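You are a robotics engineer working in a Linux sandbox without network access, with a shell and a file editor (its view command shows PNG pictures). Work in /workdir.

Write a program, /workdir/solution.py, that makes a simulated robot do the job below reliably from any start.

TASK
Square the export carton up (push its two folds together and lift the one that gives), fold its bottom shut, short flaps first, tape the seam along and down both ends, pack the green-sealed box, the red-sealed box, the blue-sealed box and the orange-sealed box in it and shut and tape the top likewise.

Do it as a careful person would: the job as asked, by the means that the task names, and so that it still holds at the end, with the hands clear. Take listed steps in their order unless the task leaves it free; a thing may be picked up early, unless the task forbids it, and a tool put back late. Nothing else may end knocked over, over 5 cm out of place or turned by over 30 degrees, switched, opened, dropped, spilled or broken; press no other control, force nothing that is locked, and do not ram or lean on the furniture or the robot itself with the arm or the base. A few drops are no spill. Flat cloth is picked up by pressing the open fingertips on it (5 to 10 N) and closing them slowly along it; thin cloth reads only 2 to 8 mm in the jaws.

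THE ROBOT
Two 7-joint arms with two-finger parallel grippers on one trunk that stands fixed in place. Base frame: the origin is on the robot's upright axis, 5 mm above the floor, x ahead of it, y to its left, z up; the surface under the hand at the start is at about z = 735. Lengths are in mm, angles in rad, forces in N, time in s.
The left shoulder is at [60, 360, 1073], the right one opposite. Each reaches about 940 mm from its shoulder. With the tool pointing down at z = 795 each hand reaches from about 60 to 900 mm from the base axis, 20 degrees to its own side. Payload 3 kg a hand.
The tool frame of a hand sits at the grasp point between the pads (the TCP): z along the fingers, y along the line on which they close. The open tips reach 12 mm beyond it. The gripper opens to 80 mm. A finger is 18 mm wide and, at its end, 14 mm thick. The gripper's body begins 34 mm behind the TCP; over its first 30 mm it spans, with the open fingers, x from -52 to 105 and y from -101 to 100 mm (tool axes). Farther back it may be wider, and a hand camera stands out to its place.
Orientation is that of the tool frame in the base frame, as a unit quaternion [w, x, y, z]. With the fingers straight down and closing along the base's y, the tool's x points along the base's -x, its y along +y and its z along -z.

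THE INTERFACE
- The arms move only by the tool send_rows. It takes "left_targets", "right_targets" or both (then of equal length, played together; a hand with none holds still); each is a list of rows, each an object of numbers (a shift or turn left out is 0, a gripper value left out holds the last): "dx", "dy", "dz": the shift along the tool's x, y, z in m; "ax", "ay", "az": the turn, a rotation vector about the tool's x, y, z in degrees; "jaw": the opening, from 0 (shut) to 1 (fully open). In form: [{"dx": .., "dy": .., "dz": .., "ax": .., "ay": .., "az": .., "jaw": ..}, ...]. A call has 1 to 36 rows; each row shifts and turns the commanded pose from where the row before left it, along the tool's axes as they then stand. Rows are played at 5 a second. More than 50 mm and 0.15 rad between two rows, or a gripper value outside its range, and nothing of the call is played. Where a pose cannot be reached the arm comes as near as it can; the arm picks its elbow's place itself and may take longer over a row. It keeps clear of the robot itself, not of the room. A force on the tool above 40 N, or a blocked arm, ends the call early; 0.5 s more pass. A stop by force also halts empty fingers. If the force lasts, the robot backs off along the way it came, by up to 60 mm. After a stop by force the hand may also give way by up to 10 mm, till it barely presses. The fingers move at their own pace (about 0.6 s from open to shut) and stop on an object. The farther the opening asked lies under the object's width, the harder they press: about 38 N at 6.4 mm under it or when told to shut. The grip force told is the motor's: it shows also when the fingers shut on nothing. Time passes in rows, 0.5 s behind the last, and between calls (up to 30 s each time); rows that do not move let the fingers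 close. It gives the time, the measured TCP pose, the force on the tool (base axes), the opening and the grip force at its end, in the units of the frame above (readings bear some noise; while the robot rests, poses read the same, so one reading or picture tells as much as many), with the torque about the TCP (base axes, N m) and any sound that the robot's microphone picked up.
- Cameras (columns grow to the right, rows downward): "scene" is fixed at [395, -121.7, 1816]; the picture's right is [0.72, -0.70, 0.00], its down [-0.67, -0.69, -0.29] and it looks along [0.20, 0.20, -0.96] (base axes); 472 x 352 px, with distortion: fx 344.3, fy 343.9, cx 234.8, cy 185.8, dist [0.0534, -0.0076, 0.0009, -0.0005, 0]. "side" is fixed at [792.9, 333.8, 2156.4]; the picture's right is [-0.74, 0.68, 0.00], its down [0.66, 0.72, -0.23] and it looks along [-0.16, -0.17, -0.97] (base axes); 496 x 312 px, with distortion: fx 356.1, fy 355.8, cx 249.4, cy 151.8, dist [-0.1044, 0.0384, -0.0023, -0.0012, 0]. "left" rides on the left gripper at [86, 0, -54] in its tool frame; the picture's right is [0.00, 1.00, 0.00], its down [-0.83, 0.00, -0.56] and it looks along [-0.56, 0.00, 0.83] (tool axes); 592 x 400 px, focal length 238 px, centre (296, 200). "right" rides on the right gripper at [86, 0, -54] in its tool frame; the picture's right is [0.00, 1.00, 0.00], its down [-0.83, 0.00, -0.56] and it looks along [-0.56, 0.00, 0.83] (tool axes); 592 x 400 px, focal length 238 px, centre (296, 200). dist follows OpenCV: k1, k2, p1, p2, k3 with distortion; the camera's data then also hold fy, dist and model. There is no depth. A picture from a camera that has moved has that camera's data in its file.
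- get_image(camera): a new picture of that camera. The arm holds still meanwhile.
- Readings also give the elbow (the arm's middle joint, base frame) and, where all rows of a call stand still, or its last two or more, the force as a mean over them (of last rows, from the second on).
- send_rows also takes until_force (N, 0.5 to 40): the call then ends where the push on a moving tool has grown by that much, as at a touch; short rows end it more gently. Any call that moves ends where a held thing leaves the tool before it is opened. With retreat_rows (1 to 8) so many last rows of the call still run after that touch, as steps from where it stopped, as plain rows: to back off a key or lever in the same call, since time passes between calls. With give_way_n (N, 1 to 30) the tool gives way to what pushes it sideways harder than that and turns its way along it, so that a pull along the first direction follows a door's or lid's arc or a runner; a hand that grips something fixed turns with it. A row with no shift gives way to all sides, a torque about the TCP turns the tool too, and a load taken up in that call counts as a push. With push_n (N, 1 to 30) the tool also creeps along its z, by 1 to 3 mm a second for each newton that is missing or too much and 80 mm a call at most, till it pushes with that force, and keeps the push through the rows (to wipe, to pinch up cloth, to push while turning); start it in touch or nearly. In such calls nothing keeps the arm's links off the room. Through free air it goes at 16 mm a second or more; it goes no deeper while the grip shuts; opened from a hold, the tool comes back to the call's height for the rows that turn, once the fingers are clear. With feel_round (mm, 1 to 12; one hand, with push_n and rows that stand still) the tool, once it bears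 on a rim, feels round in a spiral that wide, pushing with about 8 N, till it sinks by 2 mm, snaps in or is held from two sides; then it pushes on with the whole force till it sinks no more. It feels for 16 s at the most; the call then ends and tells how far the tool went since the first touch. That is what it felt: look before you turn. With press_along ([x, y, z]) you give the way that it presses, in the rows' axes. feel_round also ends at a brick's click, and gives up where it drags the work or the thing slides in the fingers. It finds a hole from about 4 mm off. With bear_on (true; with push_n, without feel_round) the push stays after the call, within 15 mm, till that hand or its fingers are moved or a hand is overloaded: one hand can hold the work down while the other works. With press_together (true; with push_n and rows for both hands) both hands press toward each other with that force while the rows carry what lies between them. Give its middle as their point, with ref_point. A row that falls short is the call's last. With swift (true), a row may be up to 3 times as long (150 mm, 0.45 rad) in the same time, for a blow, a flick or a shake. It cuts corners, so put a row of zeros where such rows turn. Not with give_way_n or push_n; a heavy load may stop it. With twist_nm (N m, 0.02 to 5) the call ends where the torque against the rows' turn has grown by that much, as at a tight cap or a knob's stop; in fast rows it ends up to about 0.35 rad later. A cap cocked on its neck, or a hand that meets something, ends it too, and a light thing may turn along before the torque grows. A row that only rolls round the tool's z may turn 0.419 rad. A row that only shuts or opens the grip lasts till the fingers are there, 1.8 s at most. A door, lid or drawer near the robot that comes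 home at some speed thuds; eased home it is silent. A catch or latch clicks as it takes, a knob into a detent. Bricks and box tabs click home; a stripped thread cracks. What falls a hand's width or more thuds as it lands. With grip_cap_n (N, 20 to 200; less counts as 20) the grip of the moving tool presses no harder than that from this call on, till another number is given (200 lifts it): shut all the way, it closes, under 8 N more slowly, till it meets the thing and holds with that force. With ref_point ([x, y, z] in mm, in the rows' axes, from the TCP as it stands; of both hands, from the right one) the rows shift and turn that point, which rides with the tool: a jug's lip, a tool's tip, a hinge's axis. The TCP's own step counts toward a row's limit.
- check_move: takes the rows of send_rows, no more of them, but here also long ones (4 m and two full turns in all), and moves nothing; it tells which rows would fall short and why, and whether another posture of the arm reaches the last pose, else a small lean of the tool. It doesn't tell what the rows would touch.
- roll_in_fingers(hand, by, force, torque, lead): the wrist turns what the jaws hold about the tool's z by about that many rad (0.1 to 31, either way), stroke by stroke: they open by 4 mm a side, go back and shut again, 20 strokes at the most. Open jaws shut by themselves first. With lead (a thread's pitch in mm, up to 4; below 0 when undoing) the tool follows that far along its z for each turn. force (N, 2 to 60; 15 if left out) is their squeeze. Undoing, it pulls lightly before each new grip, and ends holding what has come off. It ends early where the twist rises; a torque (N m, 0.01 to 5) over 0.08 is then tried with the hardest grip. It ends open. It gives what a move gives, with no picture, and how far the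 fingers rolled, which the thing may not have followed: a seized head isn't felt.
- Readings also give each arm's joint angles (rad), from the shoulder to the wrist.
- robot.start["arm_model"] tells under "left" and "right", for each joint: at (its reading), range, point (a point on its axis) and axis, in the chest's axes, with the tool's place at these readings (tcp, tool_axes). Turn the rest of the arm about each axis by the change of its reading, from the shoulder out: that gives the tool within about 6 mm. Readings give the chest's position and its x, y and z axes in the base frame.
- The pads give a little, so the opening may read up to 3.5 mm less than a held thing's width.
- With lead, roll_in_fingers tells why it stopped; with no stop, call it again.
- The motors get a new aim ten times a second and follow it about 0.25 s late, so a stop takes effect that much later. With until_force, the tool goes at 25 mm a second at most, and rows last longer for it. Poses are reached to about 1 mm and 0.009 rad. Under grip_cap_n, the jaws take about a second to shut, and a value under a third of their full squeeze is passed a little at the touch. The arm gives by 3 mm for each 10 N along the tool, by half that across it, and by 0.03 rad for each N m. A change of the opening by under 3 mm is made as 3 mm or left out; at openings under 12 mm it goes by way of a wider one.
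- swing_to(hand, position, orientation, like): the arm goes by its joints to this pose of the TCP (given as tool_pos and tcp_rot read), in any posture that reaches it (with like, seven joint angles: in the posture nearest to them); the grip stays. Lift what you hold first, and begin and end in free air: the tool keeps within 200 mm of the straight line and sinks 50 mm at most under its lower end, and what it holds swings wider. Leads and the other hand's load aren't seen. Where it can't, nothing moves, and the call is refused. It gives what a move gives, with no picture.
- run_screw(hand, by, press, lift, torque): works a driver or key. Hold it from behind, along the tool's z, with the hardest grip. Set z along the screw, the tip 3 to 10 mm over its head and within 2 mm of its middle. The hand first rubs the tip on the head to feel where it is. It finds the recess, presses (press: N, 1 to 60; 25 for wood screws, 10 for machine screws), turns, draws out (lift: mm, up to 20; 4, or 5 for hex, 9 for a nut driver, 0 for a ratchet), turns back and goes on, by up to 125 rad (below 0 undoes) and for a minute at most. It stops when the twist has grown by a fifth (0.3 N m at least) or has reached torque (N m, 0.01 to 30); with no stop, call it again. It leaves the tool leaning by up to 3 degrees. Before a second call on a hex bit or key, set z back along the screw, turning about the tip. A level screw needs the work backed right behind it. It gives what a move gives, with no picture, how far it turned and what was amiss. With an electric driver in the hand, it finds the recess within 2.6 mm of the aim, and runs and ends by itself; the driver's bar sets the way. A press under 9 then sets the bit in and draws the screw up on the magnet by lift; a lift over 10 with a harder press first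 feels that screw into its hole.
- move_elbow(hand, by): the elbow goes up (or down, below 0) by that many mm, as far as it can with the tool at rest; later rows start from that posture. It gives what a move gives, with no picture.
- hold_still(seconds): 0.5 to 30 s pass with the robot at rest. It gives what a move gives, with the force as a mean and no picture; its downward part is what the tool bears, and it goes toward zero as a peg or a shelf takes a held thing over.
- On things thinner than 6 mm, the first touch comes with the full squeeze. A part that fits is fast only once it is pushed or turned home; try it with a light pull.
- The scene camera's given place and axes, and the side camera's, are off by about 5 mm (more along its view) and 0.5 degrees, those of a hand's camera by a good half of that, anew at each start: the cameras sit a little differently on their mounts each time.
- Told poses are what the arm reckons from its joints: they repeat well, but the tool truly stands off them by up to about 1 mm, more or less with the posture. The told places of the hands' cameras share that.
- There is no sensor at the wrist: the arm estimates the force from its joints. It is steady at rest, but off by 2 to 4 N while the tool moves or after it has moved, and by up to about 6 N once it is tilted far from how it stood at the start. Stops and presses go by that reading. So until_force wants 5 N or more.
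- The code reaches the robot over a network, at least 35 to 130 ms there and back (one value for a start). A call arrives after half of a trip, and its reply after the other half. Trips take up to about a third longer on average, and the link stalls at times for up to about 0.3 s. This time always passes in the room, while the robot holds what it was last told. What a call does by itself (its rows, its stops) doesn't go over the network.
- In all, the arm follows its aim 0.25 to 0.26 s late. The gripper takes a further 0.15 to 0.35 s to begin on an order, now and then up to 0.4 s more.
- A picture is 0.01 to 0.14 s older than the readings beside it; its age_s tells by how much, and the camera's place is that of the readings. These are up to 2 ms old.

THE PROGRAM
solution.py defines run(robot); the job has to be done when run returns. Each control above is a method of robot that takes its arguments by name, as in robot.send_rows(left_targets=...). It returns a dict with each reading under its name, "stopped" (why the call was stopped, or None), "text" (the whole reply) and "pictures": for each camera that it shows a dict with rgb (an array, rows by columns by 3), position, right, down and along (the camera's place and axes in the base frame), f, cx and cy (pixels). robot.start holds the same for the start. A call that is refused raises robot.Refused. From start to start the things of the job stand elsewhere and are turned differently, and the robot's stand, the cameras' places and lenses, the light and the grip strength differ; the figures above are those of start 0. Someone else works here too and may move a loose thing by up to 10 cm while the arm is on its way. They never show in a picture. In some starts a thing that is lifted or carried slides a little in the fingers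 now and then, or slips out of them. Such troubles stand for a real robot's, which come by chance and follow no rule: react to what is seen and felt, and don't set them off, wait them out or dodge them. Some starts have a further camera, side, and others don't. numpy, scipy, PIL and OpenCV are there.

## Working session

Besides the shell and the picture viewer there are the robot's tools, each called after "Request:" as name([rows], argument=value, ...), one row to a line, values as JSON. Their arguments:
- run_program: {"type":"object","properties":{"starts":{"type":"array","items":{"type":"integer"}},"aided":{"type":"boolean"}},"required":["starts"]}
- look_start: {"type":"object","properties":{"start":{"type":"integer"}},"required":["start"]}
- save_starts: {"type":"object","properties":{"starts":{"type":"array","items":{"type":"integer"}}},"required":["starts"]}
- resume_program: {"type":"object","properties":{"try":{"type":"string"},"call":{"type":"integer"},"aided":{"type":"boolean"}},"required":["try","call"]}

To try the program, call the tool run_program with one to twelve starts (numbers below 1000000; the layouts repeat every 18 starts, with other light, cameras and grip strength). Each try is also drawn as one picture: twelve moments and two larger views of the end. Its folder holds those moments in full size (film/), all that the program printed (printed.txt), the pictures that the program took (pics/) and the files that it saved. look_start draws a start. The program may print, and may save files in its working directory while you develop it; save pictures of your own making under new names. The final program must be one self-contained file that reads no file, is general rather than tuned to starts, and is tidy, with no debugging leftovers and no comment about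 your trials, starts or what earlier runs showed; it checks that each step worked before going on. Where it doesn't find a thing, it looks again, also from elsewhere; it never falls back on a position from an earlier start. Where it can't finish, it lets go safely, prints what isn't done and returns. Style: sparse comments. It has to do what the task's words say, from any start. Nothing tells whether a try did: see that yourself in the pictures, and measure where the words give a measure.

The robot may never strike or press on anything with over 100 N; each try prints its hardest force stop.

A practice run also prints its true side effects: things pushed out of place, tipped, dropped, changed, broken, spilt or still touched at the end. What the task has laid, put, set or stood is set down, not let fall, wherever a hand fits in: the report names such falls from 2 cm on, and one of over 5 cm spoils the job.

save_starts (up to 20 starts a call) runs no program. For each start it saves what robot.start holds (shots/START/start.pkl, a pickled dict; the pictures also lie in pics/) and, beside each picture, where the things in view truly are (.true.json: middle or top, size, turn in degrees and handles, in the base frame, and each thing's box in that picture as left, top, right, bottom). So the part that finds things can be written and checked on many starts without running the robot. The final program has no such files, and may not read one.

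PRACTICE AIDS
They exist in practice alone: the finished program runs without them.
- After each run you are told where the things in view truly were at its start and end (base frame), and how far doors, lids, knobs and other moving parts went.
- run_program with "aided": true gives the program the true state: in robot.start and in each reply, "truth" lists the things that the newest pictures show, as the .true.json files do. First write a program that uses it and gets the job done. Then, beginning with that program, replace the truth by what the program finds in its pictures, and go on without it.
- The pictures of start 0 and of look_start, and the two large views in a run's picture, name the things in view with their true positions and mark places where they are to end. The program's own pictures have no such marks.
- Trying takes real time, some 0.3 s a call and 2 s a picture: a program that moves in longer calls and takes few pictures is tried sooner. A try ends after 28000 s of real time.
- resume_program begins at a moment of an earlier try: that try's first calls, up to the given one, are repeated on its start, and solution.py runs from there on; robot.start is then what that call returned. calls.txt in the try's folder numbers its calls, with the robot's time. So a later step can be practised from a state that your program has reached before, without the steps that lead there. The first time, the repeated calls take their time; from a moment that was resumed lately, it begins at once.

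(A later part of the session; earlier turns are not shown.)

View /workdir/v/bottoms151.png

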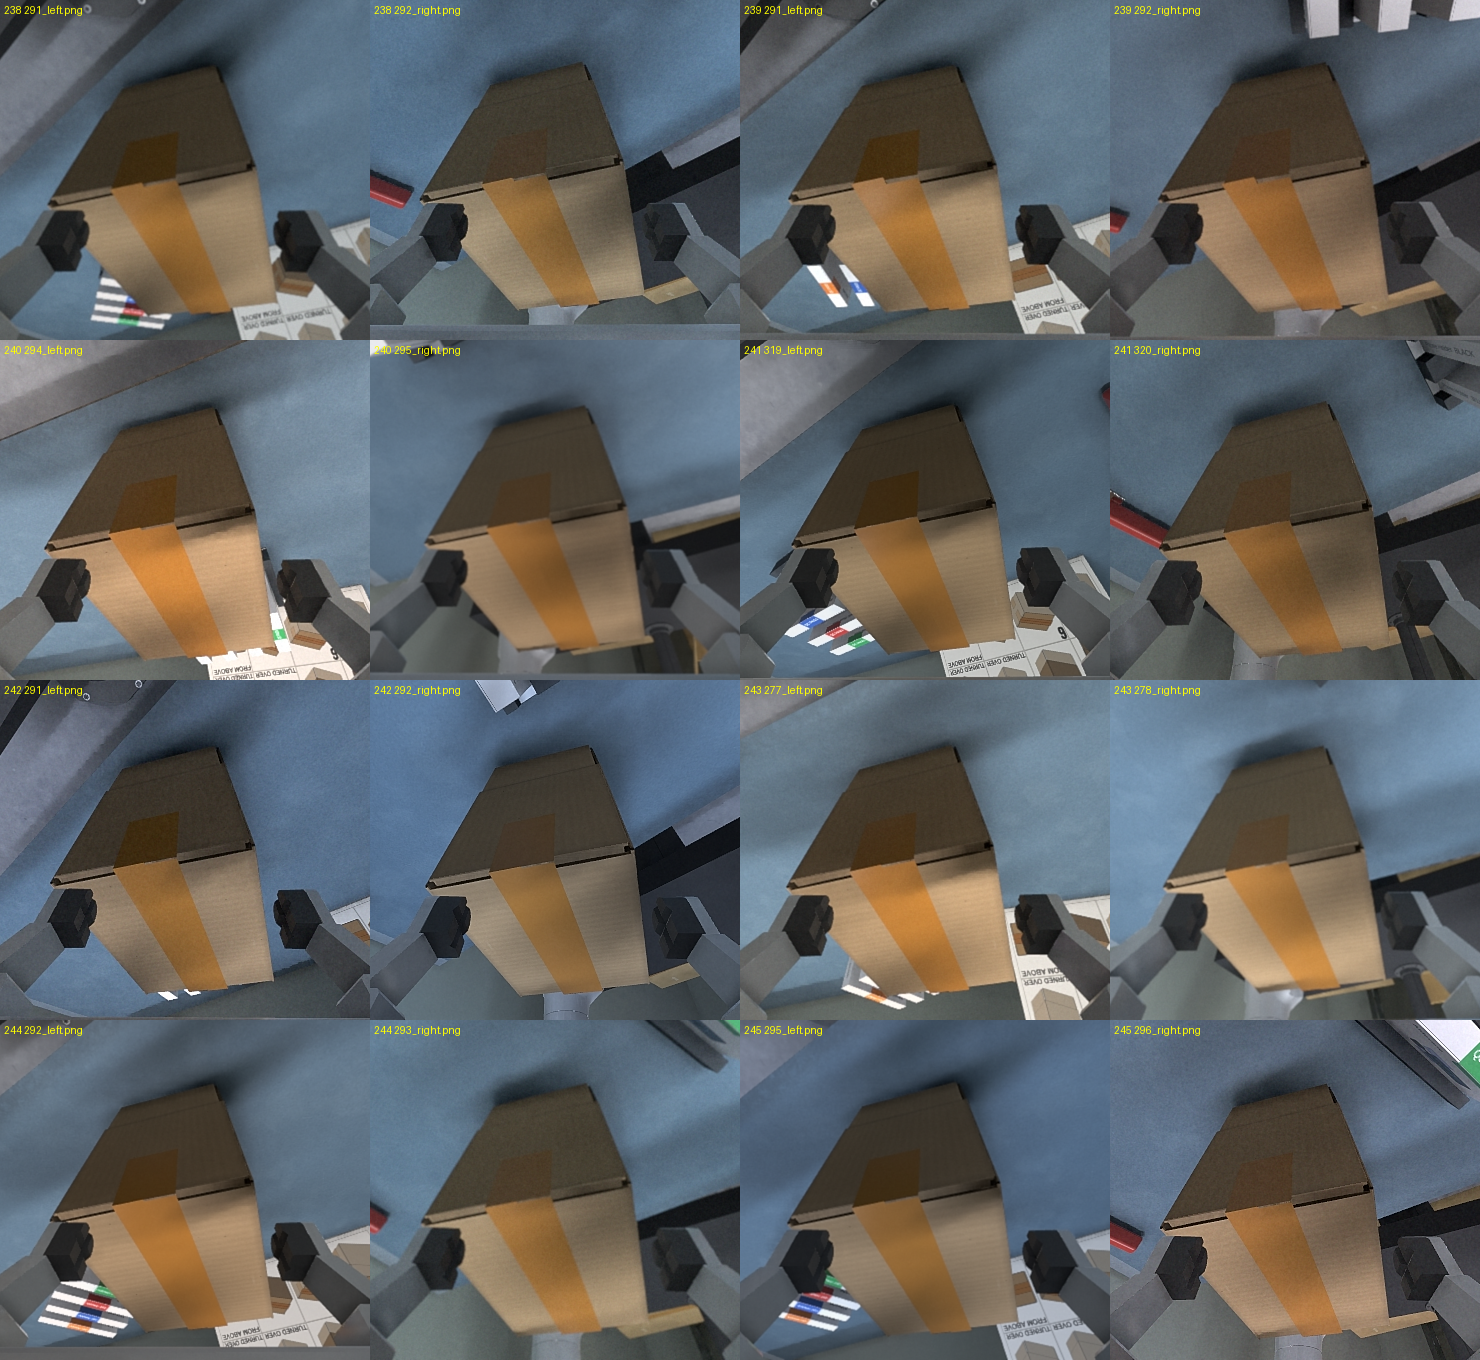

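View /workdir/v/tops151.png

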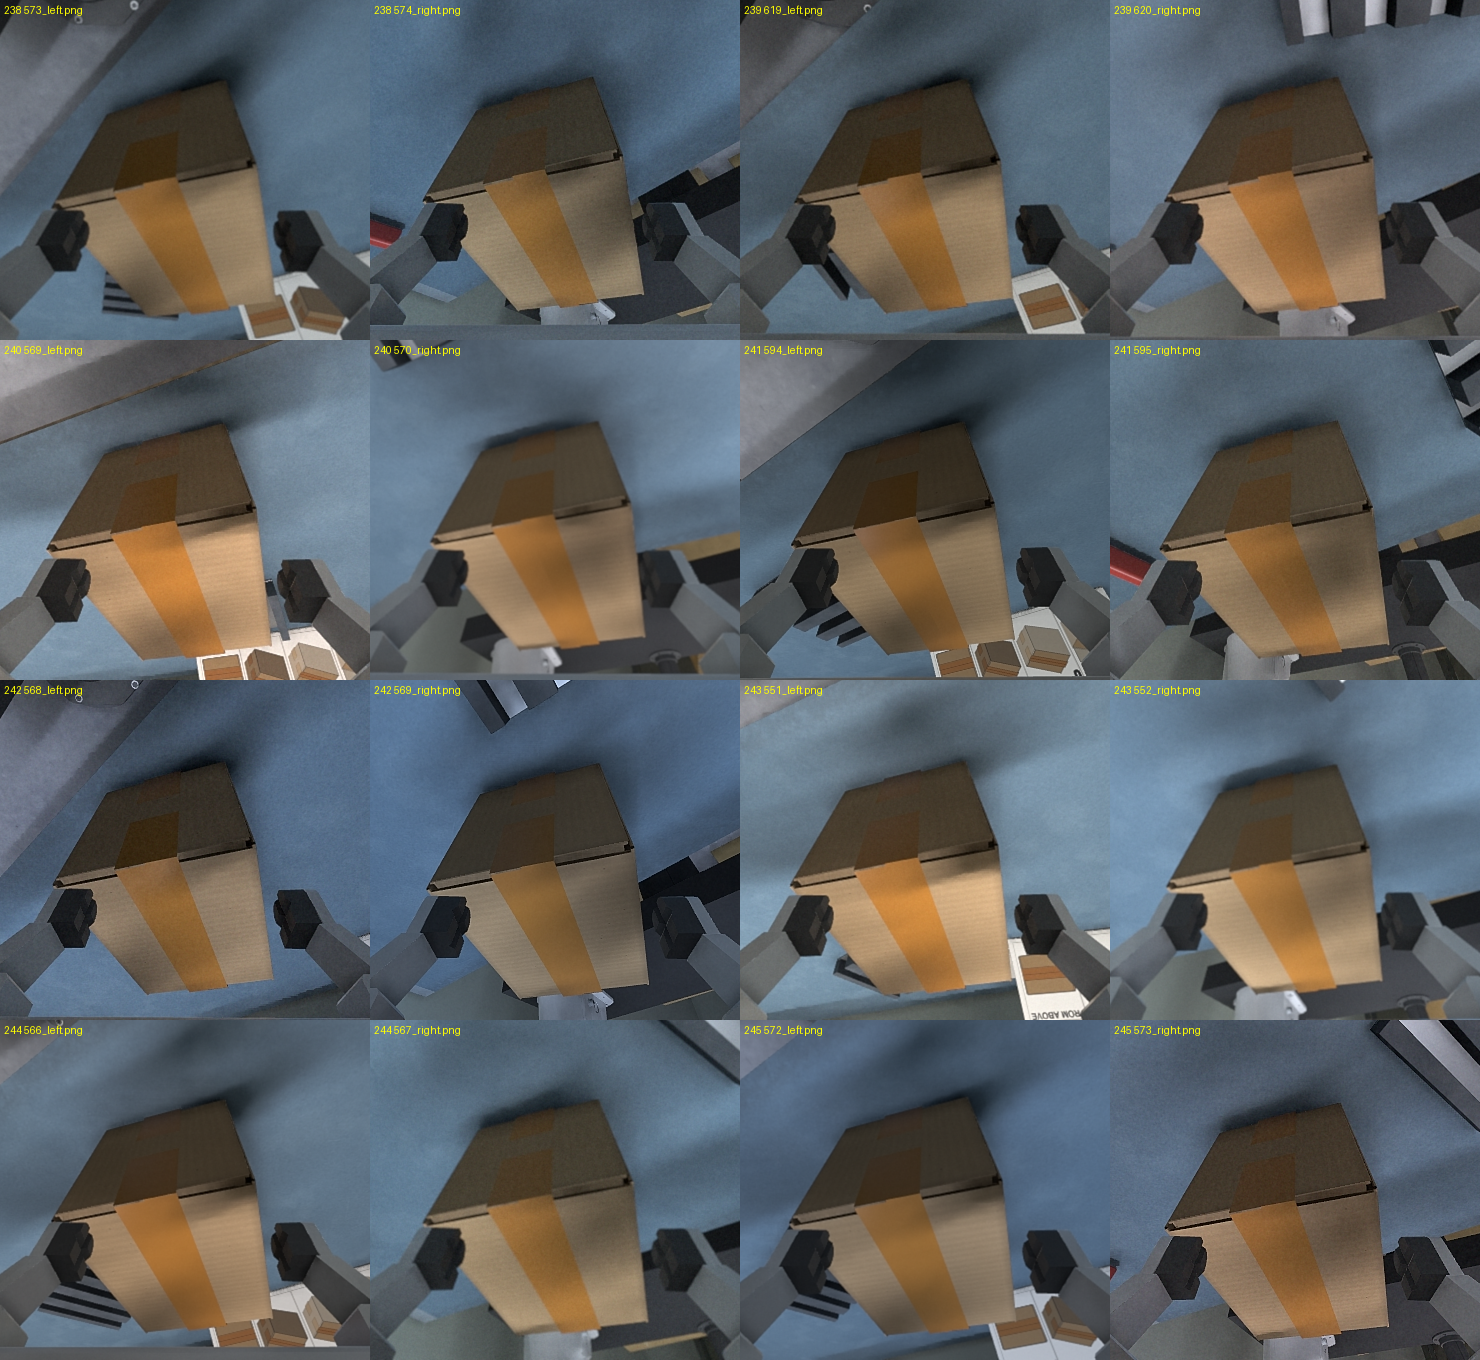

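View /workdir/runs/151_start242/pics/430_right.png

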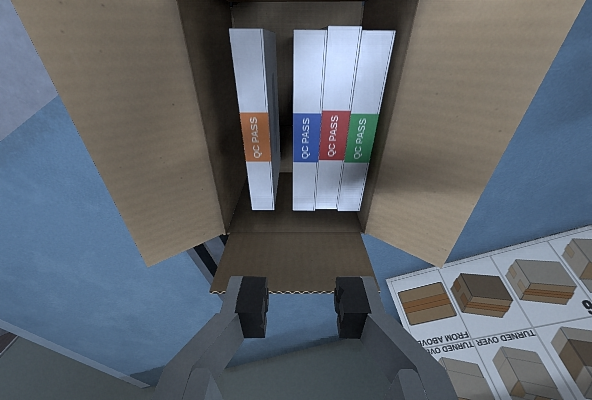

